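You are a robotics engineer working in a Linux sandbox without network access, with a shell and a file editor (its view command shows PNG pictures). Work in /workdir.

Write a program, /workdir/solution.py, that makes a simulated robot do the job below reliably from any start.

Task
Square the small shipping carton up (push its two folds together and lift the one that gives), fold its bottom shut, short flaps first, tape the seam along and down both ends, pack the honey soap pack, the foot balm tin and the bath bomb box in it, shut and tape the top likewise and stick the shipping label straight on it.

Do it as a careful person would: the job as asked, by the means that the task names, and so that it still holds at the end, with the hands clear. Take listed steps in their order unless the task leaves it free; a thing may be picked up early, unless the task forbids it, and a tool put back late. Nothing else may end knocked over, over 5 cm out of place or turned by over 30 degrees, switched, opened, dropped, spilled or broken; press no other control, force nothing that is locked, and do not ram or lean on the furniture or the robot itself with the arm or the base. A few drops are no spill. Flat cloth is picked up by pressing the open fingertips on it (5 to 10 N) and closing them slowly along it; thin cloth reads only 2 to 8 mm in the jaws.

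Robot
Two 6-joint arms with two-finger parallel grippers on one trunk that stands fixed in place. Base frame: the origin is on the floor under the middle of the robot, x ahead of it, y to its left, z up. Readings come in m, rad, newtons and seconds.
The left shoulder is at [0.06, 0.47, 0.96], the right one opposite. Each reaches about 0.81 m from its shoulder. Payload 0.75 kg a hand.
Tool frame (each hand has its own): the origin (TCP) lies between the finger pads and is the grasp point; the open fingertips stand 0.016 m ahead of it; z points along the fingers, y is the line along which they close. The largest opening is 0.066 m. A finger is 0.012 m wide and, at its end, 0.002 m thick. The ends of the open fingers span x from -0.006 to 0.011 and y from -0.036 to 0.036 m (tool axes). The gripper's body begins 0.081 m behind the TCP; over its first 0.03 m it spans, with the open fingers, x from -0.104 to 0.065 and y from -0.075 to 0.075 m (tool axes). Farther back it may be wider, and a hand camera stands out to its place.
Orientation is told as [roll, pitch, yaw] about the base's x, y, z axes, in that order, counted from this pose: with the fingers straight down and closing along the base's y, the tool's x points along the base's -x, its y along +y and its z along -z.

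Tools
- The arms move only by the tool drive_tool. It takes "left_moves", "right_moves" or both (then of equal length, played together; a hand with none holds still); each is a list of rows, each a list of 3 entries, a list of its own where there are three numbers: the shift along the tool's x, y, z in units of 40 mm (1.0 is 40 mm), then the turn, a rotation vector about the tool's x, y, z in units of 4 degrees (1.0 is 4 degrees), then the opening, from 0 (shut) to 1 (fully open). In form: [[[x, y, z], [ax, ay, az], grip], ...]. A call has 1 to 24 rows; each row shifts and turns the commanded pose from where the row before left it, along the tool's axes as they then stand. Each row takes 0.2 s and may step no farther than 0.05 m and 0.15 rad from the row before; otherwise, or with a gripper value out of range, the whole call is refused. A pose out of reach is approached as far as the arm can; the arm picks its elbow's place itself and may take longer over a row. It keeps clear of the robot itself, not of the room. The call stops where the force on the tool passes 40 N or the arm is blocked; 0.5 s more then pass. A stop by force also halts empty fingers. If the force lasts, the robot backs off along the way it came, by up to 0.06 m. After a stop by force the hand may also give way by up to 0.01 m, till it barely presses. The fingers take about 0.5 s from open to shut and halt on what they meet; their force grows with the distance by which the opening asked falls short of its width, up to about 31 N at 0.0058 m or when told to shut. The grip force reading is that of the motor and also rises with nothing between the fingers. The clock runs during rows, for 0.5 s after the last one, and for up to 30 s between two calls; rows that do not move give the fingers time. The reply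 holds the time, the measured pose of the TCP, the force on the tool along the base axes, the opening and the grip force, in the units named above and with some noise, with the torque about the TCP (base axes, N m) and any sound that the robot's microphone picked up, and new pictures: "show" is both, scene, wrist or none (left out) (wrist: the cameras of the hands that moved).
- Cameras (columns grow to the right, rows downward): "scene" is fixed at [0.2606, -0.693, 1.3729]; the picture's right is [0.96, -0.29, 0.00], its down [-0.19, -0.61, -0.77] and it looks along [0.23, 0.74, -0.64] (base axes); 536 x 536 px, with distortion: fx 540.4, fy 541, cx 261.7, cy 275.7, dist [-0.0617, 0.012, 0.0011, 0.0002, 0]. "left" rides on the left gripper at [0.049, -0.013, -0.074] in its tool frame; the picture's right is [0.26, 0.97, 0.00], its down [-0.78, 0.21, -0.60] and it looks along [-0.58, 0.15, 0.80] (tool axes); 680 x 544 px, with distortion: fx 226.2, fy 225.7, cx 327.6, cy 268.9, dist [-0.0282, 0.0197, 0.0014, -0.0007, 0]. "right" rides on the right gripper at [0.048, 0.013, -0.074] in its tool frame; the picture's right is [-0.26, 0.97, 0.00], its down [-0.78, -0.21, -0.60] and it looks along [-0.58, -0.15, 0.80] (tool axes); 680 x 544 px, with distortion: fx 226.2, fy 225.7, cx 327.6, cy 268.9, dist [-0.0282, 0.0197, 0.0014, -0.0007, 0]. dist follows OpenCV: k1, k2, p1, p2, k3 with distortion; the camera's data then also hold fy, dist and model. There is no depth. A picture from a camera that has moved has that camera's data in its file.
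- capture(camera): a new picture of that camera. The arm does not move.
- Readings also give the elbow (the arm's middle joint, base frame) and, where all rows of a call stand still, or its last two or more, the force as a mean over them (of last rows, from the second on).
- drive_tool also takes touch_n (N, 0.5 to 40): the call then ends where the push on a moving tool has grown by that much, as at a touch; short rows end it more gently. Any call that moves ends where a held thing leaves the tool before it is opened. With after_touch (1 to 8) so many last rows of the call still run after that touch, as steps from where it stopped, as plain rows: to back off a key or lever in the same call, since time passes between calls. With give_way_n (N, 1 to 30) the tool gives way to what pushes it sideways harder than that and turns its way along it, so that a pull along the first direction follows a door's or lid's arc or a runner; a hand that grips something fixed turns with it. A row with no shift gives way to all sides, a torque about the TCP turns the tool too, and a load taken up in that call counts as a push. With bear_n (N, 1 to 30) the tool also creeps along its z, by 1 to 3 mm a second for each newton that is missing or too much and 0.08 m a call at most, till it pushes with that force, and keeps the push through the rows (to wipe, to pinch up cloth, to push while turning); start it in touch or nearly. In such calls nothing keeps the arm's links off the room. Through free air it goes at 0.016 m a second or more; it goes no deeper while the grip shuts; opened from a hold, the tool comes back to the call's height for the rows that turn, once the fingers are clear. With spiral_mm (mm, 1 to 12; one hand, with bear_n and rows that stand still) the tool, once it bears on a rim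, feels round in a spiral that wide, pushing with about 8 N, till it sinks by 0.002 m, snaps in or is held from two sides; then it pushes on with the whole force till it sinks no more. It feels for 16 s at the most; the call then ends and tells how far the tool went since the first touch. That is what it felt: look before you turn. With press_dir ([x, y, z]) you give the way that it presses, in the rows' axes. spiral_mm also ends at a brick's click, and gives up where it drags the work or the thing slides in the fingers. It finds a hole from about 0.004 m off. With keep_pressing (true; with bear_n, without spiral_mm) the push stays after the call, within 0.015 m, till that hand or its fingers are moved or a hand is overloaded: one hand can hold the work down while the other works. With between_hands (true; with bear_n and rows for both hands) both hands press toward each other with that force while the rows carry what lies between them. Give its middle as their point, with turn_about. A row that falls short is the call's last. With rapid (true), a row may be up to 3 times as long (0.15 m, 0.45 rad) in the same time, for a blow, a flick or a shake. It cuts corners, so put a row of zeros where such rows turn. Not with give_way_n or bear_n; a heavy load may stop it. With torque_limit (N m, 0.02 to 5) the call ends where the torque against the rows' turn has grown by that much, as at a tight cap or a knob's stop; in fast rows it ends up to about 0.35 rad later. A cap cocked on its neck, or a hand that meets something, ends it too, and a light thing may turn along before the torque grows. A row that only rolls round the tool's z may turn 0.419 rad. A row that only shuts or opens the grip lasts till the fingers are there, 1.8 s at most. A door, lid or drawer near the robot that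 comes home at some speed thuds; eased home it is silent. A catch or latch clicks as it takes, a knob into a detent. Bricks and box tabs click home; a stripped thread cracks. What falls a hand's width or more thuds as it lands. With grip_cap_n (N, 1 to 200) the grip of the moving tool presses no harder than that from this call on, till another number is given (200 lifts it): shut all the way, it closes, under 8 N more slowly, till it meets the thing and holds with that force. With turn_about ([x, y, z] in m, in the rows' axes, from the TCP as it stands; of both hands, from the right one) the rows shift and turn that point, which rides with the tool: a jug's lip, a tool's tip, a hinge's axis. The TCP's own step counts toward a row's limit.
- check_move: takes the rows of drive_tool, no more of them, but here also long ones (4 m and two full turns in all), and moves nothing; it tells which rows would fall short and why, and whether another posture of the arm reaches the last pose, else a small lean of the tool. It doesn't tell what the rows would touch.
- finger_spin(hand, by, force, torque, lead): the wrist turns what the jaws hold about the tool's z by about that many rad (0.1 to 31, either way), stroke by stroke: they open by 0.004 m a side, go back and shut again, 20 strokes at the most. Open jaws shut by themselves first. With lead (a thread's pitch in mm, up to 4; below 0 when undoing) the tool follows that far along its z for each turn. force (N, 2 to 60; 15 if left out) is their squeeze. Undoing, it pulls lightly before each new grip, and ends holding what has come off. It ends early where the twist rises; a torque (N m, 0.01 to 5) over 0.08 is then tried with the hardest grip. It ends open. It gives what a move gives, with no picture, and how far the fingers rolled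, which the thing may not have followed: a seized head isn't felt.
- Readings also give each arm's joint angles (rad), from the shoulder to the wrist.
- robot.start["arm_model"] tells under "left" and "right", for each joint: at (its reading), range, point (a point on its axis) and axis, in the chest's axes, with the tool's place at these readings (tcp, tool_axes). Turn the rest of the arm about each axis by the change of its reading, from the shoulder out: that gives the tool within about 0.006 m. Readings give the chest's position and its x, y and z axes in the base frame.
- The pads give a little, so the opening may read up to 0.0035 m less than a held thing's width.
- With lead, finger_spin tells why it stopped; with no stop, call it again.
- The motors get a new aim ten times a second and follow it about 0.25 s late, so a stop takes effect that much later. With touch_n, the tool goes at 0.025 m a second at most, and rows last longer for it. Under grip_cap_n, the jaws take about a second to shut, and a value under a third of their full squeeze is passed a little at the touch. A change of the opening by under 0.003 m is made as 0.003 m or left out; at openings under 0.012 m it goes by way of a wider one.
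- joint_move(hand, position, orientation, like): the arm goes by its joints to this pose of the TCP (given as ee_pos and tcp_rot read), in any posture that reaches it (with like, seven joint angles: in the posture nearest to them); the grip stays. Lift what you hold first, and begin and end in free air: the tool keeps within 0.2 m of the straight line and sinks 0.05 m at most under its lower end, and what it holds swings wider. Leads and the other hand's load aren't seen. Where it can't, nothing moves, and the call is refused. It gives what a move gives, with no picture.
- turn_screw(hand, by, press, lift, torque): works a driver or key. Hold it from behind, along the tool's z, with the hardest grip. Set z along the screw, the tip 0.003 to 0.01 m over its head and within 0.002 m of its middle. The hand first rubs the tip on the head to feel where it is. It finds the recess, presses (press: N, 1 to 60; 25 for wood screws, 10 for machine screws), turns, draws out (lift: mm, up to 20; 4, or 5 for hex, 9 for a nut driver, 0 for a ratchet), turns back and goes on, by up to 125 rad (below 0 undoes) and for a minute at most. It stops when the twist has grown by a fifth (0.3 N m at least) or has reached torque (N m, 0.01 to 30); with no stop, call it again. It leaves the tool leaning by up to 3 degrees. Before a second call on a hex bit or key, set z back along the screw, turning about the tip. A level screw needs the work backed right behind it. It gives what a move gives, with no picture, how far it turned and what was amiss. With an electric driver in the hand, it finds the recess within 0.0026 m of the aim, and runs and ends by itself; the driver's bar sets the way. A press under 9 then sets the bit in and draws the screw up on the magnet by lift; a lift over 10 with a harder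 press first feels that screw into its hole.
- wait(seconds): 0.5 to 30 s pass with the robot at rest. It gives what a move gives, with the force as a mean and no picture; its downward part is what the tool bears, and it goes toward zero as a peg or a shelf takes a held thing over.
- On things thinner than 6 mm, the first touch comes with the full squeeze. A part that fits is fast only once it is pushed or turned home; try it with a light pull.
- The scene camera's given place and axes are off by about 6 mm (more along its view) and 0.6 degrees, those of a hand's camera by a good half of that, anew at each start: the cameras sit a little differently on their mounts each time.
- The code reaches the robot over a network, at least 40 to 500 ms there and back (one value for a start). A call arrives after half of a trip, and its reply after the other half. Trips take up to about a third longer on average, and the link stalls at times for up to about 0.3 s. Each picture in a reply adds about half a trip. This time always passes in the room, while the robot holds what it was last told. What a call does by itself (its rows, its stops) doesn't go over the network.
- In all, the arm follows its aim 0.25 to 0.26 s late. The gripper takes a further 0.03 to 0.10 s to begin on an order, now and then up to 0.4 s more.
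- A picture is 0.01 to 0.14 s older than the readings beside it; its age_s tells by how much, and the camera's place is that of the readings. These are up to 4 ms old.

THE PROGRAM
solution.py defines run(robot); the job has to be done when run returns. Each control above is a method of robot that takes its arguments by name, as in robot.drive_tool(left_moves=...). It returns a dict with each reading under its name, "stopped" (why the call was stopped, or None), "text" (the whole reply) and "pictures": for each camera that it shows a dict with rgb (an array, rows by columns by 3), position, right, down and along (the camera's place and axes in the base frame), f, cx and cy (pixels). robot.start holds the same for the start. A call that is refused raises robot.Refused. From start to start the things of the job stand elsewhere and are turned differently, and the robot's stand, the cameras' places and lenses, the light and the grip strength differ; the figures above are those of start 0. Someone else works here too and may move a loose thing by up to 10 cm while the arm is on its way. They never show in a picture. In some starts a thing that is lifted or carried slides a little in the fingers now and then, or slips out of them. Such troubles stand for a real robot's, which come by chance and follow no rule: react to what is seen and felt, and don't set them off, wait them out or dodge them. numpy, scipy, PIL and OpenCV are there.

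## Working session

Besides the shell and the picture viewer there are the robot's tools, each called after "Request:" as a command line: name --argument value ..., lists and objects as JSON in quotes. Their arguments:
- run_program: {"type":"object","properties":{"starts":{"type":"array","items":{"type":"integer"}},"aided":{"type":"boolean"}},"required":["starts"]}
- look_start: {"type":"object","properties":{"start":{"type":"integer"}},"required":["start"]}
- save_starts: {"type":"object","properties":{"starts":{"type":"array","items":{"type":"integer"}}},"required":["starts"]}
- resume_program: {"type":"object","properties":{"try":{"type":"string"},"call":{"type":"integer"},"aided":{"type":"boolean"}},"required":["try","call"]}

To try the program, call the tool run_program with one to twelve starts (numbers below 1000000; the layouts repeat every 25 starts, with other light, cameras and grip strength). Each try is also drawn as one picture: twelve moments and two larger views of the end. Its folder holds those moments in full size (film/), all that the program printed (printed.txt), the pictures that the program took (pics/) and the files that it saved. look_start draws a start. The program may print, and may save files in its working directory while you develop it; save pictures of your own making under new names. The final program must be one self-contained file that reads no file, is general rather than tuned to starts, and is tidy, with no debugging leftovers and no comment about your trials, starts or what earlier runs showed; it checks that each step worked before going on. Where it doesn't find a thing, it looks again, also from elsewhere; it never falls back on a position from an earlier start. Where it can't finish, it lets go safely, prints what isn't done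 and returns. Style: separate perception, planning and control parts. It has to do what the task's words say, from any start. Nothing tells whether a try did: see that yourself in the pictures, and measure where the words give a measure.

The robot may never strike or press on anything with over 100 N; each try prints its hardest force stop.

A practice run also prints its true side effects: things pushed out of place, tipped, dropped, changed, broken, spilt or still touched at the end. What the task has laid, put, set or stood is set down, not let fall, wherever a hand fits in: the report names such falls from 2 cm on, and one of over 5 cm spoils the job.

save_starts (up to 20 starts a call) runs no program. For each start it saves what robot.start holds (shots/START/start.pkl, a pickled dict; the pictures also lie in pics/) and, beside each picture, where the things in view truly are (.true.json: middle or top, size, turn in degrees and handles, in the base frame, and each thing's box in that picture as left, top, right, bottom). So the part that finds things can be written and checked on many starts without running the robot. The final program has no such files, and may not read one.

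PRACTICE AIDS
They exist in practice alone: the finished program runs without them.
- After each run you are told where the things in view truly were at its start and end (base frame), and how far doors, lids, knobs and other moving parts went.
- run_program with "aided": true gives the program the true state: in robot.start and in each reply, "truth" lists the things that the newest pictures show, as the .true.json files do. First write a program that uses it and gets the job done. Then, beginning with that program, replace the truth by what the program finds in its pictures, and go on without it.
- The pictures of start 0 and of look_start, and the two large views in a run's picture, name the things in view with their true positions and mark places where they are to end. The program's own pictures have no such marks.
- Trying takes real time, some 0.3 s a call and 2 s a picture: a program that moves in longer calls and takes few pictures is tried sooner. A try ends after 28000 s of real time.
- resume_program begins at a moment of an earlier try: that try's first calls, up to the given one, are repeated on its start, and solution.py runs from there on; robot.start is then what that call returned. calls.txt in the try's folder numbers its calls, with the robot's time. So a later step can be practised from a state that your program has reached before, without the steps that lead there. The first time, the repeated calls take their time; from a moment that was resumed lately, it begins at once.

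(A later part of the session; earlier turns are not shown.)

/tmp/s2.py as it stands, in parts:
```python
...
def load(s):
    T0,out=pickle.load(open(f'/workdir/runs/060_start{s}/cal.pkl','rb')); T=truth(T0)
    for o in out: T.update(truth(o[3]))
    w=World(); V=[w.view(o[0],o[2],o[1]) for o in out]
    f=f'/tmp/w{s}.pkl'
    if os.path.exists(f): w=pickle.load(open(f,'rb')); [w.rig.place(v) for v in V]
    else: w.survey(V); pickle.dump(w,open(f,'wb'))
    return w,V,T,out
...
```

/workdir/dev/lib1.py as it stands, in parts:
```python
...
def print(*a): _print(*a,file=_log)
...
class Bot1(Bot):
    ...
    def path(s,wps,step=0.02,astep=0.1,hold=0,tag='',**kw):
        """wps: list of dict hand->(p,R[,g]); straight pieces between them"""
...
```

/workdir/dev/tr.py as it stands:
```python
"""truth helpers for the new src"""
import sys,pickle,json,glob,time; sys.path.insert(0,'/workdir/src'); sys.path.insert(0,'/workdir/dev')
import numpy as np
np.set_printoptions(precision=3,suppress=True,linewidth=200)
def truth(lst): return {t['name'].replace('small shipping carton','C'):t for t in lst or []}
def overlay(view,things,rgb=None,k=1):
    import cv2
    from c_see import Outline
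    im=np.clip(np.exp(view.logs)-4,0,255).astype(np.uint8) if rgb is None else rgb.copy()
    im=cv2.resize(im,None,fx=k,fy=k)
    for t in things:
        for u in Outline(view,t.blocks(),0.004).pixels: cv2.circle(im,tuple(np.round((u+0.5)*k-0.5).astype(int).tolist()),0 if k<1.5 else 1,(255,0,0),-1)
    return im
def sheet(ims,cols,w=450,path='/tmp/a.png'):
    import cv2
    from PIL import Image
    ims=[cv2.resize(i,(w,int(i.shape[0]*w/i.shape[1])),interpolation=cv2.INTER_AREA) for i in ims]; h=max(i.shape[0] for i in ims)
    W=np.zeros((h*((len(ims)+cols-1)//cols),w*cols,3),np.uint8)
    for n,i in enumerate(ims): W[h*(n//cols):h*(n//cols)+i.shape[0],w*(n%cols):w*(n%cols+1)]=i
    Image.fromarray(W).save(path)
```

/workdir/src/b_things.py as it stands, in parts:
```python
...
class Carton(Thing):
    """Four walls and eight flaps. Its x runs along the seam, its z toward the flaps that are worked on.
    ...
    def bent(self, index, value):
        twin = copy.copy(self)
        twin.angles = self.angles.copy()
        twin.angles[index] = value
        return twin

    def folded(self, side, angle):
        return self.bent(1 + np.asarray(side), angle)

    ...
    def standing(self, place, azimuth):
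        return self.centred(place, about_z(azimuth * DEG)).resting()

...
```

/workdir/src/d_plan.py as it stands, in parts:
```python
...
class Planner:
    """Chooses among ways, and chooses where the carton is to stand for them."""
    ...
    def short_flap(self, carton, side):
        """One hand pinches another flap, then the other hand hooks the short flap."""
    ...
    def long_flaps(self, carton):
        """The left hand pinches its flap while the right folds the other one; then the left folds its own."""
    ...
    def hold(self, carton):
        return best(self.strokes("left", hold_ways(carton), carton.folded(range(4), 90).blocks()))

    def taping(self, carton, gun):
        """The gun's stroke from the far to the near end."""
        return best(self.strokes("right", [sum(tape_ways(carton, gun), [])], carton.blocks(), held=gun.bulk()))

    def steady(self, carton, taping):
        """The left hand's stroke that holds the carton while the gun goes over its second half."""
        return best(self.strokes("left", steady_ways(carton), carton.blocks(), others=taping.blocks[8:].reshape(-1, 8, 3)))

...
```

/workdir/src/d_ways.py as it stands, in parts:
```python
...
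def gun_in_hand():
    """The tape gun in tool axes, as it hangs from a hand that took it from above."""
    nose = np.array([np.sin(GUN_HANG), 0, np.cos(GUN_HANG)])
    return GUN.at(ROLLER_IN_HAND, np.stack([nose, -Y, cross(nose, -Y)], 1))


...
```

Request:
run_program --starts '[2,20]' --aided true

```text
start 2: the program ran to its end; ended at 640 s after 443 calls; force stops 0; side effects: none; picture: runs/063_start2/film.png
truly, at the start (base frame, m): small shipping carton middle [0.445, -0.145, 0.742], turned -90.0 degrees; honey soap pack middle [0.461, 0.181, 0.754], turned 15.0 degrees; small shipping carton inside top [0.4, -0.145, 0.818], turned -90.0 degrees; foot balm tin middle [0.426, 0.086, 0.756], turned -16.0 degrees; bath bomb box middle [0.329, 0.103, 0.761], turned 121.0 degrees; shipping label middle [0.585, 0.125, 0.815], turned -90.0 degrees; small shipping carton left bottom flap middle [0.36, -0.11, 0.748], turned to 0.0 degrees (shut 90.0, open 0.0); small shipping carton front bottom flap middle [0.356, -0.145, 0.742], turned to 0.0 degrees (shut 90.0, open 0.0); small shipping carton back bottom flap middle [0.356, -0.295, 0.751], turned to 0.0 degrees (shut 90.0, open 0.0); small shipping carton left wall middle [0.445, -0.11, 0.748], turned to 2.0 degrees (shut 90.0, open 0.0); small shipping carton back wall middle [0.445, -0.295, 0.751], turned to 178.0 degrees (shut 90.0, open 0.0); label feeder middle [0.611, 0.125, 0.777], turned -90.0 degrees; small shipping carton left top flap middle [0.53, -0.11, 0.748], turned to 0.0 degrees (shut 90.0, open 0.0); small shipping carton front top flap middle [0.534, -0.145, 0.742], turned to 0.0 degrees (shut 90.0, open 0.0); small shipping carton back top flap middle [0.534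, -0.295, 0.751], turned to 0.0 degrees (shut 90.0, open 0.0)
truly, at the end (base frame, m): small shipping carton middle [0.397, -0.103, 0.866], turned -35.0 degrees; small shipping carton inside top [0.441, -0.04, 0.911], turned -35.0 degrees; foot balm tin middle [0.595, 0.424, 0.756], turned -21.0 degrees; bath bomb box middle [0.443, 0.35, 0.761], turned 163.0 degrees; shipping label middle [0.585, 0.125, 0.815], turned -90.0 degrees; small shipping carton front bottom flap middle [0.398, -0.103, 0.955], turned to 1.1 degrees (shut 90.0, open 0.0); small shipping carton left bottom flap middle [0.359, 0.016, 0.951], turned to -0.4 degrees (shut 90.0, open 0.0); small shipping carton back bottom flap middle [0.505, 0.007, 0.955], turned to -0.1 degrees (shut 90.0, open 0.0); small shipping carton right bottom flap middle [0.542, -0.112, 0.951], turned to 1.3 degrees (shut 90.0, open 0.0); small shipping carton left wall middle [0.359, 0.016, 0.866], turned to 80.0 degrees (shut 90.0, open 0.0); small shipping carton back wall middle [0.505, 0.007, 0.866], turned to 100.0 degrees (shut 90.0, open 0.0); small shipping carton right wall middle [0.543, -0.112, 0.866], turned to 80.0 degrees (shut 90.0, open 0.0); small shipping carton front top flap middle [0.398, -0.103, 0.778], turned to 1.1 degrees (shut 90.0, open 0.0); small shipping carton left top flap middle [0.359, 0.016, 0.782], turned to 0.0 degrees (shut 90.0, open 0.0); small shipping carton back top flap middle [0.505, 0.006, 0.778], turned to 0.5 degrees (shut 90.0, open 0.0); small shipping carton right top flap middle [0.543, -0.112, 0.782], turned to -0.0 degrees (shut 90.0, open 0.0)
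truly, parts that move: small shipping carton left bottom flap turns from 90 (shut) to 0 (open) degrees: 0 at the start, -0.7 to 1 on the way, -0.4 at the end; small shipping carton front bottom flap turns from 90 (shut) to 0 (open) degrees: 0 at the start, 0 to 1.2 on the way, 1.1 at the end; small shipping carton back bottom flap turns from 90 (shut) to 0 (open) degrees: 0 at the start, -0.1 to 0 on the way, -0.1 at the end; small shipping carton left wall turns from 90 (shut) to 0 (open) degrees: 2 at the start, 2 to 135 on the way, 80 at the end; small shipping carton back wall turns from 90 (shut) to 0 (open) degrees: 178 at the start, 45 to 178 on the way, 100 at the end; small shipping carton left top flap turns from 90 (shut) to 0 (open) degrees: 0 at the start, 0 to 0 on the way, 0 at the end; small shipping carton front top flap turns from 90 (shut) to 0 (open) degrees: 0 at the start, 0 to 1.1 on the way, 1.1 at the end; small shipping carton back top flap turns from 90 (shut) to 0 (open) degrees: 0 at the start, -0.4 to 0.5 on the way, 0.5 at the end
gave up at fold the short flaps of the bottom

start 20: the program ran to its end; ended at 1118 s after 850 calls; force stops 0; side effects: none; picture: runs/063_start20/film.png
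truly, at the start (base frame, m): small shipping carton middle [0.484, -0.137, 0.742], turned -91.0 degrees; honey soap pack middle [0.511, 0.233, 0.754], turned -38.0 degrees; small shipping carton inside top [0.439, -0.136, 0.818], turned -91.0 degrees; foot balm tin middle [0.496, 0.086, 0.756], turned 97.0 degrees; bath bomb box middle [0.411, 0.114, 0.761], turned -94.0 degrees; shipping label middle [0.638, 0.168, 0.815], turned -94.0 degrees; small shipping carton left bottom flap middle [0.4, -0.101, 0.748], turned to 0.0 degrees (shut 90.0, open 0.0); small shipping carton front bottom flap middle [0.395, -0.136, 0.742], turned to 0.0 degrees (shut 90.0, open 0.0); small shipping carton left wall middle [0.485, -0.102, 0.748], turned to 2.0 degrees (shut 90.0, open 0.0); small shipping carton back bottom flap middle [0.392, -0.285, 0.751], turned to 0.0 degrees (shut 90.0, open 0.0); small shipping carton back wall middle [0.481, -0.287, 0.751], turned to 178.0 degrees (shut 90.0, open 0.0); small shipping carton left top flap middle [0.569, -0.104, 0.748], turned to 0.0 degrees (shut 90.0, open 0.0); small shipping carton front top flap middle [0.573, -0.139, 0.742], turned to 0.0 degrees (shut 90.0, open 0.0); small shipping carton back top flap middle [0.57, -0.289, 0.751], turned to 0.0 degrees (shut 90.0, open 0.0); short divider middle [0.525, 0.92, 0.762], turned -90.0 degrees; bamboo wall panel middle [0.525, 1.0, 0.773], turned -90.0 degrees
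truly, at the end (base frame, m): small shipping carton middle [0.414, -0.095, 0.866], turned -37.0 degrees; honey soap pack middle [0.486, 0.423, 0.754], turned -5.0 degrees; small shipping carton inside top [0.46, -0.033, 0.911], turned -37.0 degrees; foot balm tin middle [0.486, 0.326, 0.756], turned 82.0 degrees; bath bomb box middle [0.585, 0.424, 0.761], turned -95.0 degrees; shipping label middle [0.638, 0.168, 0.815], turned -94.0 degrees; small shipping carton front bottom flap middle [0.414, -0.095, 0.955], turned to 0.3 degrees (shut 90.0, open 0.0); small shipping carton left bottom flap middle [0.38, 0.026, 0.951], turned to 1.4 degrees (shut 90.0, open 0.0); small shipping carton back bottom flap middle [0.523, 0.014, 0.955], turned to 0.4 degrees (shut 90.0, open 0.0); small shipping carton left wall middle [0.379, 0.027, 0.866], turned to 81.5 degrees (shut 90.0, open 0.0); small shipping carton right bottom flap middle [0.558, -0.107, 0.951], turned to 0.8 degrees (shut 90.0, open 0.0); small shipping carton back wall middle [0.523, 0.014, 0.866], turned to 98.5 degrees (shut 90.0, open 0.0); small shipping carton right wall middle [0.558, -0.107, 0.866], turned to 81.5 degrees (shut 90.0, open 0.0); small shipping carton front top flap middle [0.415, -0.095, 0.778], turned to 0.3 degrees (shut 90.0, open 0.0); small shipping carton left top flap middle [0.379, 0.027, 0.782], turned to 0.0 degrees (shut 90.0, open 0.0); small shipping carton back top flap middle [0.522, 0.013, 0.778], turned to 1.2 degrees (shut 90.0, open 0.0)
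truly, parts that move: small shipping carton left bottom flap turns from 90 (shut) to 0 (open) degrees: 0 at the start, 0 to 3.1 on the way, 1.4 at the end; small shipping carton front bottom flap turns from 90 (shut) to 0 (open) degrees: 0 at the start, 0 to 1 on the way, 0.3 at the end; small shipping carton left wall turns from 90 (shut) to 0 (open) degrees: 2 at the start, 2 to 135 on the way, 81.5 at the end; small shipping carton back bottom flap turns from 90 (shut) to 0 (open) degrees: 0 at the start, 0 to 1.2 on the way, 0.4 at the end; small shipping carton back wall turns from 90 (shut) to 0 (open) degrees: 178 at the start, 45 to 178 on the way, 98.5 at the end; small shipping carton left top flap turns from 90 (shut) to 0 (open) degrees: 0 at the start, 0 to 0 on the way, 0 at the end; small shipping carton front top flap turns from 90 (shut) to 0 (open) degrees: 0 at the start, 0 to 1.4 on the way, 0.3 at the end; small shipping carton back top flap turns from 90 (shut) to 0 (open) degrees: 0 at the start, 0 to 1.2 on the way, 1.2 at the end
gave up at fold the short flaps of the bottom
```

```bash
cd /workdir; grep -v -E "take:|move_good|let_go" runs/063_start2/log.txt | cut -c1-170 | tail -n +9 | head -90
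```

```text
== 1 make room #65 t98 cpu8
  confirm #71 t108 honey soa [461 180 754] -165 err[-0 -1 0] yaw 15.0 tilt 0 agree 0.88 0s
  ready for take #74 left room 12 to [495 425 756] 174
  locate #86 t130 honey soa [496 426 754] 174 err[2 0 0] yaw -6.0 tilt 0 agree 0.91 0s
  confirm #94 t138 bath bomb [328 103 761] 31 err[-1 -0 0] yaw 121.0 tilt 0 agree 0.89 0s
  ready for take #96 left room 12 to [445 350 763] 163
  locate #113 t166 bath bomb [444 350 761] 163 err[1 -0 -0] yaw 163.0 tilt 0 agree 0.95 0s
  confirm #121 t175 foot balm [425 86 755] -1 err[-1 -0 -1] yaw -16.0 tilt 0 agree 0.86 0s
  ready for take #123 left room 12 to [595 425 758] 175
  locate #138 t201 foot balm [597 424 755] -177 err[2 0 -1] yaw -21.0 tilt 0 agree 0.86 0s
== 2 square the carton up #138 t201 cpu11
  confirm #146 t212 carton [445 -222 747] az-90.2 [1 1 -0 0 1] err[0 -2 0]~1 true fold 2.0 [0 0 -0 0] [0 0 ? 0] yaw ? tilt ? agree 0.96 0s
  ready for bring_to #149 right room 12 to [360 -200 747] -90
    drag:218 #150 R[444 -222 767] lag[1 0 -2] a0.1 w65.9 F[-3 -2 7]
    press [0 0 2] #152 R[444 -222 767] lag[1 1 -0] a0.1 w65.9 F[-0 1 6]
    drag:221 #153 R[361 -200 767] lag[-1 0 -1] a0.4 w65.9 F[5 0 5]
    drag:222 #154 R[360 -199 817] lag[1 -2 1] a0.6 w65.9 F[-1 -0 -1]
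  locate #162 t233 carton [361 -199 747] az-89.3 [1 1 -1 0 1] err[-1 -0 1]~1 true fold 2.0 [0 0 ? 0] [0 0 ? 0] yaw -89.0 tilt 0 agree 0.97 0s
  confirm #174 t247 carton [362 -200 747] az-89.4 [1 1 -1 0 1] err[-0 -1 0]~2 true fold 2.0 [0 0 -0 0] [0 0 -0 0] yaw -89.0 tilt 0 agree 0.92 0s
  ready for open_out #178 right room 12 
    open_out:33 #179 R[364 -413 757] lag[-0 2 1] a0.4 w65.9 F[-1 1 2] L[361 7 757] lag[-2 -1 -0] a0.4 w65.6 F[-2 1 1]
    press [0 0 -1] [0 0 -2] #181 L[361 6 757] lag[-1 -1 0] a0.0 w65.6 F[1 1 10] R[365 -413 756] lag[-1 2 0] a0.5 w65.9 F[-1 -0 9]
    open_out:36 #184 R[364 -414 806] lag[-0 1 1] a0.4 w65.9 F[0 1 -0] L[356 -4 757] lag[4 4 -1] a0.5 w65.9 F[-1 1 9]
    open_out:37 #185 L[359 5 794] lag[0 1 -2] a0.5 w65.6 F[2 -3 -0] R[364 -414 847] lag[-0 1 0] a0.6 w65.9 F[-0 0 -1]
  locate #193 t279 carton [357 -193 768] az-89.9 [18 2 -0 0 1] err[-1 -1 1]~1 true fold 18.3 [0 0 -0 0] [0 0 -0 0] yaw -90.0 tilt 0 agree 0.92 0s
  confirm #202 t290 carton [357 -193 768] az-89.8 [18 2 -0 0 1] err[-0 -1 1]~1 true fold 18.3 [0 0 -0 0] [0 0 -0 0] yaw -90.0 tilt 0 agree 0.84 0s
  ready for bend #204 right room 9 
    bend:45 #205 R[358 -365 800] lag[0 1 0] a0.4 w65.9 F[0 0 0] L[356 13 757] lag[0 -3 -0] a0.6 w65.6 F[-1 2 3]
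    press [0 0 0] #206 L[357 13 756] lag[-1 -3 1] a0.4 w65.3 F[-4 4 11]
    bend:49 #207 R[357 -296 868] lag[1 -2 -1] a0.4 w65.9 F[1 -3 -1] L[357 7 757] lag[-0 -2 1] a0.6 w65.6 F[-2 6 6]
    bend:50 #208 R[356 -203 900] lag[1 -1 2] a0.2 w65.9 F[-0 -3 6] L[357 11 755] lag[-1 -0 0] a0.3 w65.6 F[-0 3 8]
    press [-0 1 -3] #210 R[356 -200 899] lag[1 -4 -1] a0.2 w66.2 F[1 -2 18]
    bend:52 #211 L[356 130 916] lag[0 0 -1] a0.4 w65.6 F[2 -1 -2]
    bend:53 #213 R[357 -175 948] lag[-0 -1 -0] a0.3 w65.9 F[0 1 -0]
  locate #221 t329 carton [357 -124 819] az-90.1 [82 2 0 0 1] err[-1 -0 1]~1 true fold 81.7 [1 0 -0 0] [? 0 -0 0] yaw -90.0 tilt 0 agree 0.90 0s
== 3 stand it up #221 t329 cpu17
  confirm #231 t342 carton [357 -124 819] az-90.3 [82 2 0 0 1] err[-1 -0 1]~1 true fold 81.7 [1 0 -0 0] [0 0 -0 0] yaw -90.0 tilt 0 agree 0.78 0s
  ready for stand_up #234 right room 6 to [357 -124 866] -90
    lug:210 #235 R[249 -238 843] lag[1 -0 0] a0.4 w35.8 F[-1 -2 1]
    lug:210 #236 R[249 -237 843] lag[0 -1 1] a0.6 w2.6 F[-1 0 0]
    lug:211 #238 R[381 -252 984] lag[-1 2 -11] a0.6 w2.6 F[3 -1 17]
    lug:213 #239 R[384 -254 980] lag[-4 3 -7] a1.3 w35.8 F[1 -2 14]
    lug:214 #240 R[382 -252 1013] lag[-2 1 0] a0.9 w36.5 F[0 0 -2]
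  locate #248 t369 carton [354 -129 866] az-84.9 [77 0 2 2 1] err[2 -0 0]~1 true fold 77.8 [1 -0 0 0] [1 ? -0 0] yaw -85.0 tilt 90 agree 0.82 0s
== 4 fold the short flaps of the bottom #248 t369 cpu19
  confirm #257 t403 carton [354 -129 866] az-85.1 [77 1 3 2 0] err[2 -0 0]~1 true fold 77.8 [1 -0 0 0] [1 -0 ? 0] yaw -85.0 tilt 90 agree 0.76 0s
  ready for bring_to #260 left room 12 to [400 -80 866] -75
    lug:210 #261 L[345 -19 976] lag[0 1 -3] a0.7 w35.5 F[2 -4 2]
    lug:210 #262 L[345 -17 976] lag[0 -1 -3] a0.3 w2.2 F[-0 0 0]
    lug:211 #263 L[370 26 976] lag[1 2 -3] a0.5 w2.2 F[2 -4 0]
    lug:213 #264 L[371 27 974] lag[0 1 -1] a0.4 w36.2 F[1 -4 1]
    lug:214 #265 L[372 29 1012] lag[0 -1 1] a0.3 w36.2 F[-1 2 -2]
  locate #274 t425 carton [394 -82 866] az-76.7 [78 1 1 -0 1] err[-1 -0 -0]~1 true fold 78.1 [1 -0 0 0] [1 -0 -0 0] yaw -76.0 tilt 90 agree 0.85 0s
  confirm #288 t442 carton [394 -82 866] az-76.8 [78 1 1 -0 1] err[-1 -0 -0]~1 true fold 78.1 [1 -0 0 0] [1 ? -0 0] yaw -76.0 tilt 90 agree 0.71 0s
  ready for fold_short_flaps #293 right room 12 to [394 -82 866] -77
    lug:210 #294 R[421 -192 973] lag[-1 1 0] a0.3 w35.8 F[0 1 0] L[369 26 978] lag[0 0 -5] a0.3 w35.8 F[1 -2 1]
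    lug:210 #295 R[422 -193 972] lag[-2 1 1] a0.3 w2.6 F[-0 -1 5] L[369 25 977] lag[1 1 -4] a0.4 w2.6 F[1 -1 3]
    lug:211 #296 R[423 -193 972] lag[-3 2 0] a0.7 w2.6 F[-2 -0 -2] L[368 24 977] lag[1 2 -4] a0.8 w2.6 F[-2 4 3]
    lug:213 #297 R[423 -193 972] lag[-3 2 0] a0.5 w36.5 F[-2 -1 -0] L[368 24 977] lag[2 2 -4] a0.9 w36.5 F[2 -1 0]
    lug:214 #298 R[423 -193 1014] lag[-3 2 -1] a0.4 w36.5 F[-0 0 -1] L[368 25 1012] lag[2 0 0] a0.3 w36.5 F[-2 4 -2]
  locate #307 t467 carton [395 -84 865] az-75.8 [92 1 1 1 1] err[-0 -0 -1]~1 true fold 91.9 [1 -0 -0 0] [1 ? -0 0] yaw -76.0 tilt 90 agree 0.91 0s
  confirm #316 t477 carton [395 -84 865] az-76.0 [92 1 1 1 1] err[-0 -0 -1]~1 true fold 91.9 [1 -0 -0 0] [1 0 -0 ?] yaw -76.0 tilt 90 agree 0.93 0s
  ready for bring_to #319 right room 12 to [440 -40 865] -35
    lug:210 #320 R[421 -191 973] lag[1 0 -1] a0.3 w35.8 F[0 0 0]
    lug:210 #321 R[421 -191 972] lag[1 0 0] a0.1 w2.6 F[0 -1 3]
    lug:211 #322 R[531 -105 972] lag[-1 2 0] a0.2 w2.6 F[-2 -3 2]
    lug:213 #323 R[530 -106 968] lag[1 3 5] a0.9 w36.5 F[-4 -2 0]
    lug:214 #324 R[531 -105 1012] lag[-1 2 0] a0.1 w36.5 F[-4 -3 -0]
  locate #332 t499 carton [437 -48 865] az-31.2 [88 2 0 3 1] err[-1 -1 -1]~1 true fold 87.2 [1 -0 1 0] [1 0 -0 0] yaw -31.0 tilt 90 agree 0.95 0s
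  confirm #340 t508 carton [437 -47 865] az-31.3 [87 2 0 3 1] err[-0 -1 -1]~1 true fold 87.2 [1 -0 1 0] [1 0 ? 0] yaw -31.0 tilt 90 agree 0.92 0s
  ready for bring_to #341 left room 12 to [440 -40 865] -35
    lug:210 #342 L[355 32 974] lag[1 -0 -2] a0.3 w35.8 F[2 -5 1]
    lug:210 #343 L[355 32 974] lag[1 -0 -3] a0.5 w2.2 F[1 -3 0]
    lug:211 #344 L[370 42 976] lag[-1 -1 -4] a0.5 w2.2 F[1 -4 1]
    lug:213 #345 L[370 42 975] lag[-1 -1 -3] a0.5 w36.2 F[-0 -1 -0]
    lug:214 #346 L[370 42 1013] lag[-0 -2 -1] a0.3 w36.2 F[-4 4 -2]
  locate #353 t525 carton [446 -41 865] az-33.4 [85 1 1 3 -1] err[-0 -1 -1]~1 true fold 85.4 [1 -0 1 -0] [1 0 -0 0] yaw -33.0 tilt 90 agree 0.94 0s
  confirm #360 t534 carton [446 -40 865] az-33.4 [85 1 1 3 -0] err[0 -0 -1]~1 true fold 85.4 [1 -0 1 -0] [1 0 ? 0] yaw -33.0 tilt 90 agree 0.92 0s
  ready for bring_to #361 left room 12 to [440 -40 865] -35
    lug:210 #362 L[352 22 974] lag[1 0 -2] a0.1 w35.8 F[3 -4 1]
    lug:210 #363 L[352 22 974] lag[1 0 -3] a0.2 w2.2 F[2 -2 0]
    lug:211 #364 L[354 20 973] lag[1 0 -1] a0.2 w2.2 F[-1 1 4]
    lug:213 #365 L[354 20 973] lag[1 0 -1] a0.2 w36.2 F[0 -1 1]
    lug:214 #366 L[354 20 1011] lag[1 1 1] a0.3 w36.2 F[-3 3 -2]
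  locate #373 t551 carton [448 -43 865] az-33.3 [83 2 0 3 -1] err[-0 -1 -1]~1 true fold 83.3 [1 -0 1 -0] [1 0 -0 0] yaw -33.0 tilt 90 agree 0.93 0s
  confirm #382 t562 carton [448 -43 865] az-33.5 [83 2 0 3 -1] err[-0 -0 -1]~1 true fold 83.3 [1 -0 1 -0] [1 0 ? 0] yaw -33.0 tilt 90 agree 0.86 0s
  ready for bring_to #383 left room 10 to [440 -40 865] -35
    lug:210 #384 L[354 19 975] lag[1 0 -4] a0.1 w35.8 F[2 -5 1]
    lug:210 #385 L[354 20 974] lag[1 -0 -3] a0.2 w2.2 F[2 -3 -0]
    lug:211 #386 L[355 19 975] lag[2 -1 -2] a0.3 w2.2 F[-0 1 4]
```

```bash
cd /workdir && grep -E "==|ready|locate|FAIL|expected" runs/063_start20/log.txt | cut -c1-150 | head -70; cut -c1-420 /tmp/dry.txt | sort -n
```

```text
== 0 find the things #0 t0 cpu1
== 1 make room #65 t98 cpu12
  ready for take #74 left room 12 to [495 425 756] 174
  locate #87 t134 honey soa [497 423 754] 175 err[11 0 0] yaw -5.0 tilt 0 agree 0.91 0s
  ready for take #94 left room 12 to [595 425 763] 175
  locate #107 t162 bath bomb [596 424 761] 175 err[11 -0 0] yaw -95.0 tilt 0 agree 0.91 0s
  ready for take #117 left room 11 to [495 325 758] 162
  locate #133 t197 foot balm [496 326 755] 170 err[10 -0 -1] yaw 82.0 tilt 0 agree 0.92 0s
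== 2 square the carton up #133 t197 cpu14
  ready for bring_to #144 right room 12 to [440 -200 748] -100
  locate #156 t228 carton [440 -201 747] az-98.2 [0 2 -1 -0 2] err[9 -0 0]~3 true fold 2.0 [0 0 ? 0] [0 0 ? 0] yaw -98.0 tilt 0 agree 0.95 0s
  ready for bring_to #167 right room 12 to [440 -200 748] -100
  locate #179 t256 carton [440 -202 746] az-98.4 [0 2 -1 -0 2] err[9 -0 -0]~3 true fold 2.0 [0 0 ? 0] [0 0 ? 0] yaw -98.0 tilt 0 agree 0.96 0s
  ready for bring_to #189 right room 12 to [440 -200 748] -100
  locate #201 t282 carton [440 -202 746] az-98.5 [0 1 -1 -0 3] err[9 0 -0]~3 true fold 2.0 [0 0 ? 0] [0 0 ? 0] yaw -98.0 tilt 0 agree 0.96 0s
  ready for bring_to #209 right room 12 to [440 -200 748] -100
  locate #222 t308 carton [440 -202 746] az-98.5 [0 1 -1 -0 3] err[9 -0 -0]~2 true fold 2.0 [0 0 ? 0] [0 0 ? 0] yaw -98.0 tilt 0 agree 0.96 0s
  ready for bring_to #234 right room 12 to [440 -200 748] -100
  locate #247 t338 carton [439 -202 746] az-98.3 [0 1 -1 -0 3] err[9 0 -1]~2 true fold 2.0 [0 0 ? 0] [0 0 ? 0] yaw -98.0 tilt 0 agree 0.96 0s
  ready for bring_to #259 right room 12 to [440 -200 748] -100
  locate #272 t368 carton [439 -202 746] az-98.6 [0 1 -1 -0 3] err[9 0 -1]~2 true fold 2.0 [0 0 ? 0] [0 0 ? 0] yaw -98.0 tilt 0 agree 0.96 0s
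  ready for open_out #288 right room 3 
  locate #303 t413 carton [438 -194 768] az-99.1 [17 2 -1 -0 3] err[9 0 -0]~2 true fold 18.9 [0 0 -0 0] [0 0 -0 0] yaw -99.0 tilt 0 agree 0.90 0s
  ready for bend #317 right room 12 
  locate #335 t464 carton [448 -123 819] az-98.8 [81 2 0 -0 3] err[8 0 1]~1 true fold 81.9 [1 0 -0 0] [0 0 -0 0] yaw -99.0 tilt 0 agree 0.88 0s
== 3 stand it up #335 t464 cpu27
  ready for stand_up #347 left room 12 to [448 -73 866] -39
  locate #363 t509 carton [457 -79 866] az-38.9 [81 3 5 3 1] err[8 -1 0]~1 true fold 80.6 [1 0 -0 0] [0 0 ? 0] yaw -39.0 tilt 90 agree 0.95 0s
== 4 fold the short flaps of the bottom #363 t509 cpu29
  ready for bring_to #374 right room 12 to [420 -80 866] -83
  locate #387 t548 carton [417 -82 866] az-77.5 [76 2 5 4 -0] err[10 -2 -0]~1 true fold 76.0 [1 0 1 0] [1 ? -0 0] yaw -78.0 tilt 90 agree 0.81 0s
  ready for bring_to #398 left room 12 to [420 -80 866] -83
  locate #410 t574 carton [422 -86 866] az-82.2 [75 1 5 4 1] err[10 -2 -0]~0 true fold 75.6 [1 0 1 -0] [1 ? -0 0] yaw -82.0 tilt 90 agree 0.92 0s
  ready for bring_to #421 left room 12 to [420 -80 866] -83
  locate #433 t600 carton [422 -89 866] az-82.4 [75 1 5 4 2] err[10 -2 -0]~1 true fold 75.4 [1 0 1 1] [1 ? -0 0] yaw -83.0 tilt 90 agree 0.92 0s
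  ready for bring_to #445 left room 12 to [420 -80 866] -83
  locate #457 t627 carton [422 -89 866] az-82.3 [75 1 4 4 2] err[10 -2 -0]~1 true fold 74.9 [1 0 1 2] [1 ? -0 0] yaw -82.0 tilt 90 agree 0.90 0s
  ready for bring_to #467 left room 12 to [420 -80 866] -83
  locate #479 t651 carton [422 -89 866] az-82.4 [74 2 4 4 2] err[10 -2 -0]~0 true fold 74.4 [1 0 1 1] [1 ? -0 0] yaw -83.0 tilt 90 agree 0.90 0s
  ready for bring_to #489 left room 12 to [420 -80 866] -83
  locate #501 t676 carton [421 -90 866] az-82.6 [74 1 4 4 3] err[10 -2 -0]~1 true fold 74.2 [1 0 1 1] [1 ? -0 0] yaw -83.0 tilt 90 agree 0.92 0s
  ready for fold_short_flaps #520 right room 12 to [421 -89 866] -83
  locate #534 t719 carton [421 -90 866] az-80.5 [91 0 4 4 -0] err[9 -1 -0]~1 true fold 91.4 [0 0 1 1] [0 ? -0 0] yaw -81.0 tilt 90 agree 0.89 0s
  ready for bring_to #542 right room 12 to [460 -40 866] -35
  locate #555 t748 carton [454 -47 866] az-32.8 [88 2 3 4 3] err[8 -1 -0]~1 true fold 88.2 [0 0 1 1] [0 0 ? 0] yaw -33.0 tilt 90 agree 0.93 0s
  ready for bring_to #566 left room 12 to [460 -40 866] -35
  locate #578 t776 carton [461 -44 866] az-34.3 [88 2 3 4 2] err[8 -1 -0]~1 true fold 87.3 [0 0 1 1] [0 1 ? 0] yaw -34.0 tilt 90 agree 0.96 0s
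  ready for bring_to #590 left room 12 to [460 -40 866] -35
  locate #602 t806 carton [462 -44 865] az-34.4 [87 2 3 4 2] err[8 -1 -1]~0 true fold 86.7 [0 0 1 1] [0 1 ? 0] yaw -34.0 tilt 90 agree 0.96 0s
  ready for bring_to #611 left room 10 to [460 -40 866] -35
  locate #623 t832 carton [463 -43 866] az-34.6 [86 2 3 5 2] err[9 -1 -0]~1 true fold 86.3 [0 0 1 1] [0 1 ? 0] yaw -34.0 tilt 90 agree 0.96 0s
  ready for bring_to #635 left room 10 to [460 -40 866] -35
  locate #647 t861 carton [464 -43 865] az-34.6 [86 2 3 4 2] err[9 -1 -1]~1 true fold 85.5 [0 0 1 1] [0 1 ? 0] yaw -34.0 tilt 90 agree 0.95 0s
  ready for bring_to #659 left room 8 to [460 -40 866] -35
  locate #671 t891 carton [465 -44 866] az-34.5 [85 2 3 4 2] err[9 -1 -0]~1 true fold 85.0 [0 0 1 1] [0 1 ? 0] yaw -34.0 tilt 90 agree 0.96 0s
  ready for fold_short_flaps #691 right room 12 to [465 -46 866] -35
  locate #705 t936 carton [467 -45 865] az-34.3 [94 1 4 4 2] err[8 -1 -1]~1 true fold 92.9 [0 0 1 1] [0 1 ? 0] yaw -34.0 tilt 90 agree 0.95 0s
  ready for bring_to #717 left room 12 to [467 -35 865] -38
  locate #730 t970 carton [468 -34 865] az-36.1 [91 1 3 4 2] err[9 -1 -1]~1 true fold 90.5 [0 0 1 2] [0 1 ? 0] yaw -36.0 tilt 90 agree 0.97 0s
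  ready for bring_to #742 left room 12 to [467 -35 865] -38
  locate #755 t1001 carton [469 -34 865] az-35.9 [89 1 2 3 2] err[8 -0 -1]~1 true fold 88.2 [0 0 1 1] [0 1 ? 0] yaw -35.0 tilt 90 agree 0.97 0s
  ready for bring_to #765 left room 10 to [467 -35 865] -38
  locate #778 t1029 carton [472 -36 865] az-35.8 [87 1 2 4 2] err[8 -1 -1]~1 true fold 85.9 [0 0 1 1] [0 1 ? 0] yaw -35.0 tilt 90 agree 0.96 0s
  ready for bring_to #790 left room 12 to [467 -35 865] -38
  locate #802 t1058 carton [474 -37 865] az-35.9 [84 1 3 4 2] err[8 -0 -1]~1 true fold 83.8 [0 0 1 1] [0 1 ? 0] yaw -35.0 tilt 90 agree 0.97 0s
  ready for bring_to #814 left room 10 to [467 -35 865] -38
  locate #826 t1087 carton [476 -40 865] az-36.7 [83 1 3 4 2] err[8 -1 -1]~1 true fold 82.6 [0 0 1 1] [0 1 ? 0] yaw -36.0 tilt 90 agree 0.96 0s
  ready for bring_to #838 left room 12 to [467 -35 865] -38
  locate #850 t1117 carton [477 -41 865] az-37.2 [82 1 2 3 2] err[8 -1 -1]~1 true fold 81.5 [0 0 1 1] [0 1 ? 0] yaw -37.0 tilt 90 agree 0.97 0s
!! FAILED the carton cannot be brought into reach bring_to:249 < bring:238 < fold_short_flaps:78 #850
0 OK cpu 23 sim 1120 S(48,-8,-45) P(44,8,-45) | ba(49,42) ho(44,35) fo(39,45) | drag(48,-12,-100) | lug(45,3,-70) | lug(47,-3,-39) | | | clamp(47,-3,-109) | lug(44,-4,-30) two(44,-4,-30) lug(44,8,-45) ho(40,8) fo(44,4) ba(48,8) | lug(44,-0,-35) | | | | |
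1 OK cpu 14 sim 1148 S(44,-4,-35) P(40,4,-45) | ho(49,42) ba(59,42) fo(49,32) | drag(36,-20,-90) | lug(44,-4,-35) | | | | clamp(44,-8,-35) clamp(44,-8,-105) | lug(40,-4,-45) two(40,-4,-45) lug(40,4,-45) ho(36,4) fo(40,-0) ba(44,4) | lug(40,-0,-35) | | | clamp(40,-8,-30) | |
2 OK cpu 14 sim 1120 S(40,-8,-45) P(40,4,-45) | ho(49,42) ba(59,42) fo(49,32) | drag(36,-20,-90) | lug(40,-8,-45) | | | | clamp(40,-8,-115) | lug(40,-8,-30) two(40,-8,-30) lug(40,4,-45) ho(36,4) fo(40,-0) ba(44,4) | lug(40,-0,-35) | | | clamp(40,-4,-30) | |
3 FAIL stick the label on: the carton cannot be brought into reach bring_to:249<bring:238<label:219 carton(40,4,-30) cpu 14 sim 1173 S(44,-4,-35) P(40,4,-30) | ho(49,42) fo(59,42) ba(49,32) | drag(44,-20,-90) | lug(44,-4,-35) | | | | clamp(44,-4,-105) | lug(40,-4,-45) two(40,-4,-45) lug(40,4,-30) ho(41,0) fo(36,3) ba(39,8) | | | | clamp(40,4,-30) clamp(40,4,-30) clamp(40,4,-30) clamp(40,4,-30) clamp(40,4,-30) clamp(4
4 FAIL pack the goods: the work is out of reach make_way:121<ready:135<bring_to:245<pack:206 carton(44,-8,-7) cpu 33 sim 679 S(48,-8,-45) P(40,16,-7) | ho(49,37) ba(39,37) fo(39,5) fo(59,37) | drag(45,-26,-85) | lug(44,-11,-115) | lug(47,-3,-39) | | | clamp(48,-8,-35) clamp(48,-8,-105) | lug(44,-8,-7) two(44,-8,-7)
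5 OK cpu 14 sim 1173 S(39,-6,-35) P(36,-0,-45) | fo(49,32) ba(59,32) ho(37,5) ho(39,30) | drag(36,-24,-90) | lug(39,-6,-35) | | | | clamp(39,-6,-105) | lug(40,-4,-45) two(40,-4,-45) lug(36,-0,-45) ho(36,-4) ba(39,32) fo(32,-0) ba(36,4) | lug(40,-4,-35) | | | clamp(40,-8,-30) | |
6 OK cpu 22 sim 1194 S(40,-8,-45) P(40,4,-45) | ho(49,22) ba(59,22) fo(37,5) fo(39,25) | drag(40,-24,-90) | lug(40,-9,-120) | lug(40,-8,-45) | | | clamp(40,-8,-115) | lug(40,-4,-45) two(40,-4,-45) lug(40,4,-45) ba(62,20) ho(36,4) fo(40,-0) ba(44,4) | lug(40,-0,-35) | | | clamp(40,-8,-30) | |
7 OK cpu 18 sim 1135 S(40,-8,-45) P(40,4,-45) | fo(49,35) ba(39,35) ho(59,35) | drag(36,-20,-90) | lug(40,-8,-45) | | | | clamp(40,-8,-115) | lug(40,-0,-45) two(40,-0,-45) lug(40,4,-45) ho(36,4) fo(40,-0) ba(44,4) | lug(40,-0,-35) | | | clamp(40,-8,-30) | |
8 OK cpu 31 sim 1291 S(44,-4,-35) P(40,4,-30) | ho(49,27) ba(37,27) fo(42,-0) | drag(40,-28,-90) fo(37,5) fo(62,27) | lug(40,-13,-120) | lug(44,-4,-35) | | | ba(37,15) ba(42,15) ba(37,15) clamp(44,-4,-105) | ba(37,27) lug(40,4,-45) two(40,4,-45) ho(40,-0) fo(36,4) ba(40,8) | lug(40,-0,-35) | | | clamp(40,-8,-30) | |
9 FAIL pack the goods: the work is out of reach make_way:121<ready:135<bring_to:245<pack:206 carton(44,-0,-45) cpu 25 sim 674 S(48,-8,-45) P(44,20,-38) | ho(52,40) ba(39,40) fo(59,35) | drag(44,-18,-84) | lug(43,-13,-84) | lug(47,-3,-39) | | | clamp(48,-8,-35) clamp(48,-8,-105) | lug(46,-10,-75) lug(44,-0,-45) two(44,-0,-45)
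10 OK cpu 33 sim 1207 S(40,-8,-35) P(32,-0,-45) | ba(49,32) ho(59,32) fo(37,5) fo(39,32) | drag(35,-29,-98) | lug(31,-14,-98) | lug(32,-12,-45) | | | clamp(32,-12,-115) | lug(32,-12,-30) two(32,-12,-30) lug(32,-0,-45) ho(28,0) ba(54,32) fo(32,-4) ba(36,0) | lug(36,-8,-45) | | | clamp(36,-12,-30) | |
11 OK cpu 17 sim 1076 S(39,-6,-35) P(36,-0,-45) | ho(49,42) ba(59,42) fo(49,32) | drag(36,-24,-90) | lug(39,-6,-35) | | | | clamp(39,-6,-105) | lug(36,-4,-30) two(36,-4,-30) lug(36,-0,-45) ho(36,-4) fo(32,-0) ba(36,4) | lug(36,-8,-45) | | | | |
12 OK cpu 12 sim 1127 S(44,-4,-35) P(40,4,-30) | ba(49,42) ho(57,37) fo(47,32) | drag(40,-24,-90) | lug(40,-9,-120) | lug(44,-4,-35) | | | clamp(44,-4,-105) | lug(44,4,-45) two(44,4,-45) lug(40,4,-30) ba(44,42) ho(41,0) fo(36,3) ba(39,8) | | | | clamp(40,-4,-30) | |
13 OK cpu 38 sim 1102 S(40,-8,-45) P(40,4,-45) | ho(49,42) ba(39,42) fo(44,32) |24s drag(40,-24,-90) | lug(40,-9,-120) | lug(40,-8,-45) | | | clamp(40,-8,-115) | lug(40,-12,-45) two(40,-12,-45) lug(40,4,-45) ho(36,4) fo(40,-0) ba(44,4) | lug(40,-0,-35) | | | | |
14 OK cpu 15 sim 1131 S(39,-6,-35) P(36,-0,-45) | ho(49,35) ba(59,35) fo(37,5) fo(39,35) | drag(32,-24,-100) | lug(39,-6,-35) | | | | clamp(39,-6,-105) | lug(36,-0,-45) two(36,-0,-45) ho(36,-4) fo(32,-0) ba(36,4) | lug(40,-0,-35) | | | clamp(40,-12,-30) | |
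15 OK cpu 18 sim 1251 S(44,-4,-35) P(40,4,-30) | ho(49,27) ba(62,27) fo(37,27) | drag(40,-24,-90) | lug(40,-9,-120) | lug(44,-4,-35) | | | fo(39,15) fo(34,15) fo(39,15) clamp(44,-4,-105) | fo(37,27) lug(44,4,-45) two(44,4,-45) lug(40,4,-30) ho(41,0) fo(36,3) ba(39,8) | | | | clamp(40,-4,-30) | |
16 OK cpu 16 sim 1083 S(44,-4,-35) P(40,4,-30) | ho(49,37) fo(39,37) ba(37,5) ba(49,27) | drag(40,-20,-100) | lug(44,-4,-35) | | | | clamp(44,-4,-105) | lug(40,-12,-45) two(40,-12,-45) lug(40,4,-30) ho(41,0) fo(36,3) ba(39,8) | | | | | |
17 FAIL pack the goods: the work is out of reach make_way:121<ready:135<take:151<move_good:170<move_good:13<park:191<pack:200 carton(36,-16,-45) cpu 12 sim 539 S(39,-6,-35) P(36,-0,-45) | ho(49,40) ba(59,40) | drag(36,-20,-110) | lug(39,-6,-35) | | | | clamp(39,-6,-105) | lug(36,-16,-45) two(36,-16,-45)
18 OK cpu 39 sim 1253 S(42,-12,-37) P(40,8,-30) | ho(49,30) ba(62,30) fo(37,30) | drag(36,-12,-100) | lug(38,-2,-70) | lug(41,-8,-45) | | | clamp(40,-12,-65) clamp(40,-12,-135) | lug(40,-12,-45) two(40,-12,-45) lug(37,-2,-45) lug(40,8,-30) ho(36,7) fo(41,4) ba(44,9) | lug(37,-0,-45) lug(40,-8,-45) | | | clamp(40,-16,-30) | |
19 OK cpu 17 sim 1203 S(39,-6,-35) P(36,-0,-45) | ho(49,40) fo(59,40) ba(39,40) | drag(36,-21,-102) drag(32,-8,-100) | lug(39,-6,-35) | | | | clamp(40,-8,-50) clamp(40,-8,-120) | lug(38,-6,-120) lug(36,-4,-45) two(36,-4,-45) lug(36,-0,-45) ho(36,-4) fo(32,-0) ba(36,4) | lug(40,-4,-35) | | | clamp(40,-8,-30) | |
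20 OK cpu 25 sim 1115 S(48,-8,-45) P(44,10,-7) | ho(49,40) ba(59,40) fo(39,40) | drag(48,-20,-90) | lug(48,-5,-30) | lug(47,-3,-39) | | | clamp(47,-3,-109) | lug(48,-8,-15) two(48,-8,-15) lug(44,10,-7) ho(41,8) fo(47,13) ba(46,6) | lug(46,-2,-33) | | | | |
21 OK cpu 20 sim 1141 S(50,-7,-43) P(48,12,-45) | ho(49,42) ba(59,42) fo(47,32) | drag(52,-16,-80) | lug(50,-1,-20) | lug(48,-0,-75) | lug(50,-7,-43) | | clamp(50,-7,-113) | lug(48,-8,-15) two(48,-8,-15) lug(48,12,-45) ho(44,12) fo(48,8) ba(52,12) | lug(48,-1,-39) | | | | |
22 OK cpu 23 sim 1153 S(36,-8,-35) P(32,-0,-30) | ho(49,30) fo(62,30) ba(37,30) | drag(32,-8,-100) | lug(34,2,-70) | lug(32,-8,-45) | | | clamp(32,-8,-115) | lug(36,-8,-45) two(36,-8,-45) lug(32,-0,-30) ho(28,-1) fo(36,1) ba(33,-4) | lug(36,-8,-45) | | | clamp(36,-16,-30) | |
23 FAIL pack the goods: the work is out of reach make_way:121<ready:135<bring_to:245<pack:206 carton(32,-16,-30) cpu 29 sim 649 S(32,-12,-45) P(32,-0,-45) | fo(49,42) ho(57,37) ba(44,50) | drag(32,-0,-100) | lug(34,15,-70) | lug(33,1,-70) lug(32,-12,-45) | | | clamp(32,-12,-115) | lug(32,-16,-30) two(32,-16,-30)
24 OK cpu 24 sim 1115 S(48,-8,-45) P(44,10,-7) | fo(49,42) ho(57,37) ba(39,42) | drag(48,-16,-80) | lug(46,-1,-50) | lug(47,-3,-39) | | | clamp(47,-3,-109) | lug(48,-8,-15) two(48,-8,-15) lug(44,10,-7) ho(41,8) fo(47,13) ba(46,6) | lug(46,-2,-33) | | | | |
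```

```bash
cd /workdir && cat dev/why.py
cat > dev/st.py <<'E'
"""load checkpoints of a run"""
import sys; sys.path.insert(0,'/workdir/dev')
from tr import *
from g_job import *
def states(run):
    out=[]
    with open(glob.glob(f'/workdir/runs/{run}*/state.pkl')[0],'rb') as f:
        while True:
            try: out.append(pickle.load(f))
            except EOFError: return out
def state(run,call=None):
    S=states(run); return (S[-1] if call is None else [s for s in S if s[0]==call][-1])[-1]
E
cat > /tmp/m1.py <<'E'
import sys; sys.path.insert(0,'/workdir/dev')
from st import *
import multiprocessing as mp
w=state('063_start20')['world']; P=Planner(w); P.fixed=TRUNK
tube=Carton().bent(0,90)
def rooms(a):
    x,y,az=a; c=tube.standing(np.array([x,y]),az); P.floor=-1
    shut=c.folded(range(4),90); t=P.taping(shut,gun_in_hand())
    return [P.short_flap(c,NEAR).room,P.short_flap(c.folded(NEAR,90),FAR).room,P.long_flaps(c.folded([FAR,NEAR],90)).room,P.hold(shut).room,t.room,P.steady(shut,t).room if t.way else -0.009]
if __name__=='__main__':
    xs=(0.50,0.46,0.42,0.38,0.34); ys=(0.08,0.04,0.0,-0.04,-0.08,-0.12,-0.16)
    print('near far long hold tape steady; y',ys)
    for az in (-25,-35,-45,-60,-75,-90):
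        R=np.array(mp.Pool(2).map(rooms,[(x,y,az) for x in xs for y in ys])).reshape(len(xs),len(ys),6)
        print('az',az)
        for x,r in zip(xs,R): print(x,' | '.join(''.join('.' if v<=0 else '#' if v>=0.0095 else str(int(round(v*1000))) for v in r[:,k]) for k in range(6)))
E
OMP_NUM_THREADS=1 python3 /tmp/m1.py
```

```text
"""which constraint binds"""
import sys; sys.path.insert(0,'/workdir/dev')
from top import *
from d_plan import *
NAMES=['rail','cube','block','mount','wrist','fore']
def why(P,hand,way,near=NOTHING,held=NOTHING,tag=''):
    L=P.linkage[hand]; sl=[L.slack(p) for p in way]
    if min(sl)<0: print(tag,hand,'slack',(np.array(sl)*1e3).round()); return
    for qs in np.unwrap([L.postures(p) for p in way],axis=0).swapaxes(0,1):
        lim=np.minimum(qs-JOINT_MIN,JOINT_MAX-qs).min(0)
        if lim.min()<-0.3: print(tag,hand,'  limits q%d %.0f'%(lim.argmin()+1,lim.min()/DEG)); continue
        B=np.array([body_blocks(L,q) for q in qs]); C=np.array([[clearance(b[None],np.concatenate([near,TABLE_TOP])) for b in bb] for bb in B]); i,j=np.unravel_index(C.argmin(),C.shape)
        A=np.concatenate([B.reshape(-1,8,3)]+[np.concatenate([finger_blocks(p),p.p+held@p.R.T]) for p in way])
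        print(tag,hand,f'slack {min(sl)*1e3:.0f} leeway {leeway(qs)*1e3:.0f} (lim q{lim.argmin()+1} {lim.min()/DEG:.0f}, q5 {qs[:,4].min()/DEG:.0f}..{qs[:,4].max()/DEG:.0f} q4 {qs[:,3].min()/DEG:.0f}..{qs[:,3].max()/DEG:.0f} q6 {qs[:,5].min()/DEG:.0f}..{qs[:,5].max()/DEG:.0f}) near {C.min()*1e3:.0f} {NAMES[j]}@{i}/{len(way)} trunk {clearance(A,TRUNK)*1e3:.0f} leaflet {clearance(A,P.world.leaflet.blocks())*1e3:.0f} feeder {clearance(A,P.world.feeder.blocks())*1e3:.0f}')
def closing(P,c):
    shut=c.folded(range(4),90)
    for w in hold_ways(shut): why(P,'left',w,shut.blocks(),tag='hold')
    for w in hook_ways(c,FAR): why(P,'right',w,c.folded(FAR,170).blocks(),tag='hookF')
    for w in hook_ways(c,NEAR): why(P,'left',w,c.folded([NEAR,FAR],[170,90]).blocks(),tag='hookN')
    g=gun_in_hand(); why(P,'right',sum(tape_ways(shut,g),[]),shut.blocks(),g.bulk(),'tape')
    for w in steady_ways(shut): why(P,'left',w,shut.blocks(),tag='steady')
    for w in fork_ways(c,LEFT,0): why(P,'left',w,shut.blocks(),tag='forkL')
    for w in fork_ways(c,RIGHT,0): why(P,'right',w,shut.blocks(),tag='forkR')
BOTTOM=Carton().bent(0,90); TOP=Carton().bent(0,90).bent([5,6,7,8],90).folded([0,1],-35)
if __name__=='__main__':
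    s,x,y,az=map(float,sys.argv[1:5]); P=Planner(world(int(s)))
    closing(P,(TOP if sys.argv[5:] else BOTTOM).standing(np.array([x,y]),az))
near far long hold tape steady; y (0.08, 0.04, 0.0, -0.04, -0.08, -0.12, -0.16)
az -25
0.5 ....... | ....... | #####.. | ####... | ....... | .......
0.46 ..##... | .....54 | ######. | #####.. | ....... | .......
0.42 .####.. | ...#### | ######. | #####.. | ...2### | ...##99
0.38 #####2. | .1##### | ####### | #####8. | ..##### | ..####9
0.34 ######. | 5###### | ####### | ######. | .###### | .######
az -35
0.5 ..5.... | .....3. | #####.. | ####... | ......2 | .......
0.46 .###... | ...###7 | ######. | #####.. | ...8### | ...9988
0.42 7###8.. | .5##### | ######1 | #####6. | ..5#### | ..#9998
0.38 7####.. | ####### | ####### | ######. | ..2#### | ..##999
0.34 ######. | ####### | ####### | ######. | ...#### | ...###9
az -45
0.5 .53.... | ...##8. | ####7.. | ####5.. | ....### | ....5..
0.46 7774... | .4####2 | #####4. | #####.. | ....### | ....88.
0.42 78##0.. | 1###### | ######. | ######. | ....### | ....988
0.38 7####.. | ####### | ####### | ######. | ....### | ....998
0.34 ######. | ####### | ####### | ####### | ....### | ....999
az -60
0.5 5##.... | ..###.. | ....... | ####4.. | ....... | .......
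0.46 ###6... | .#####. | ##4.... | #####.. | ......5 | .......
0.42 ####... | ######7 | ####7.. | ######. | ......9 | .......
0.38 ####8.. | ####### | ######. | ######4 | ......# | .......
0.34 #####.. | ####### | ####### | ####### | ......# | ......8
az -75
0.5 ###.... | .1#.... | ....... | ####... | ....... | .......
0.46 ####... | .###2.. | ....... | #####.. | ....... | .......
0.42 ####6.. | #####4. | ....... | ######. | ....... | .......
0.38 #####.. | ######0 | ##..... | ######1 | ....... | .......
0.34 #####3. | ####### | ####... | ####### | ....... | .......
az -90
0.5 ###1... | ....... | ....... | ###.... | ....... | .......
0.46 ####... | .#2.... | ....... | ####0.. | ....... | .......
0.42 #####.. | ####... | ....... | #####.. | ....... | .......
0.38 #####.. | #####.. | ....... | ######. | ....... | .......
0.34 ######. | ######. | ....... | ######7 | ....... | .......
```

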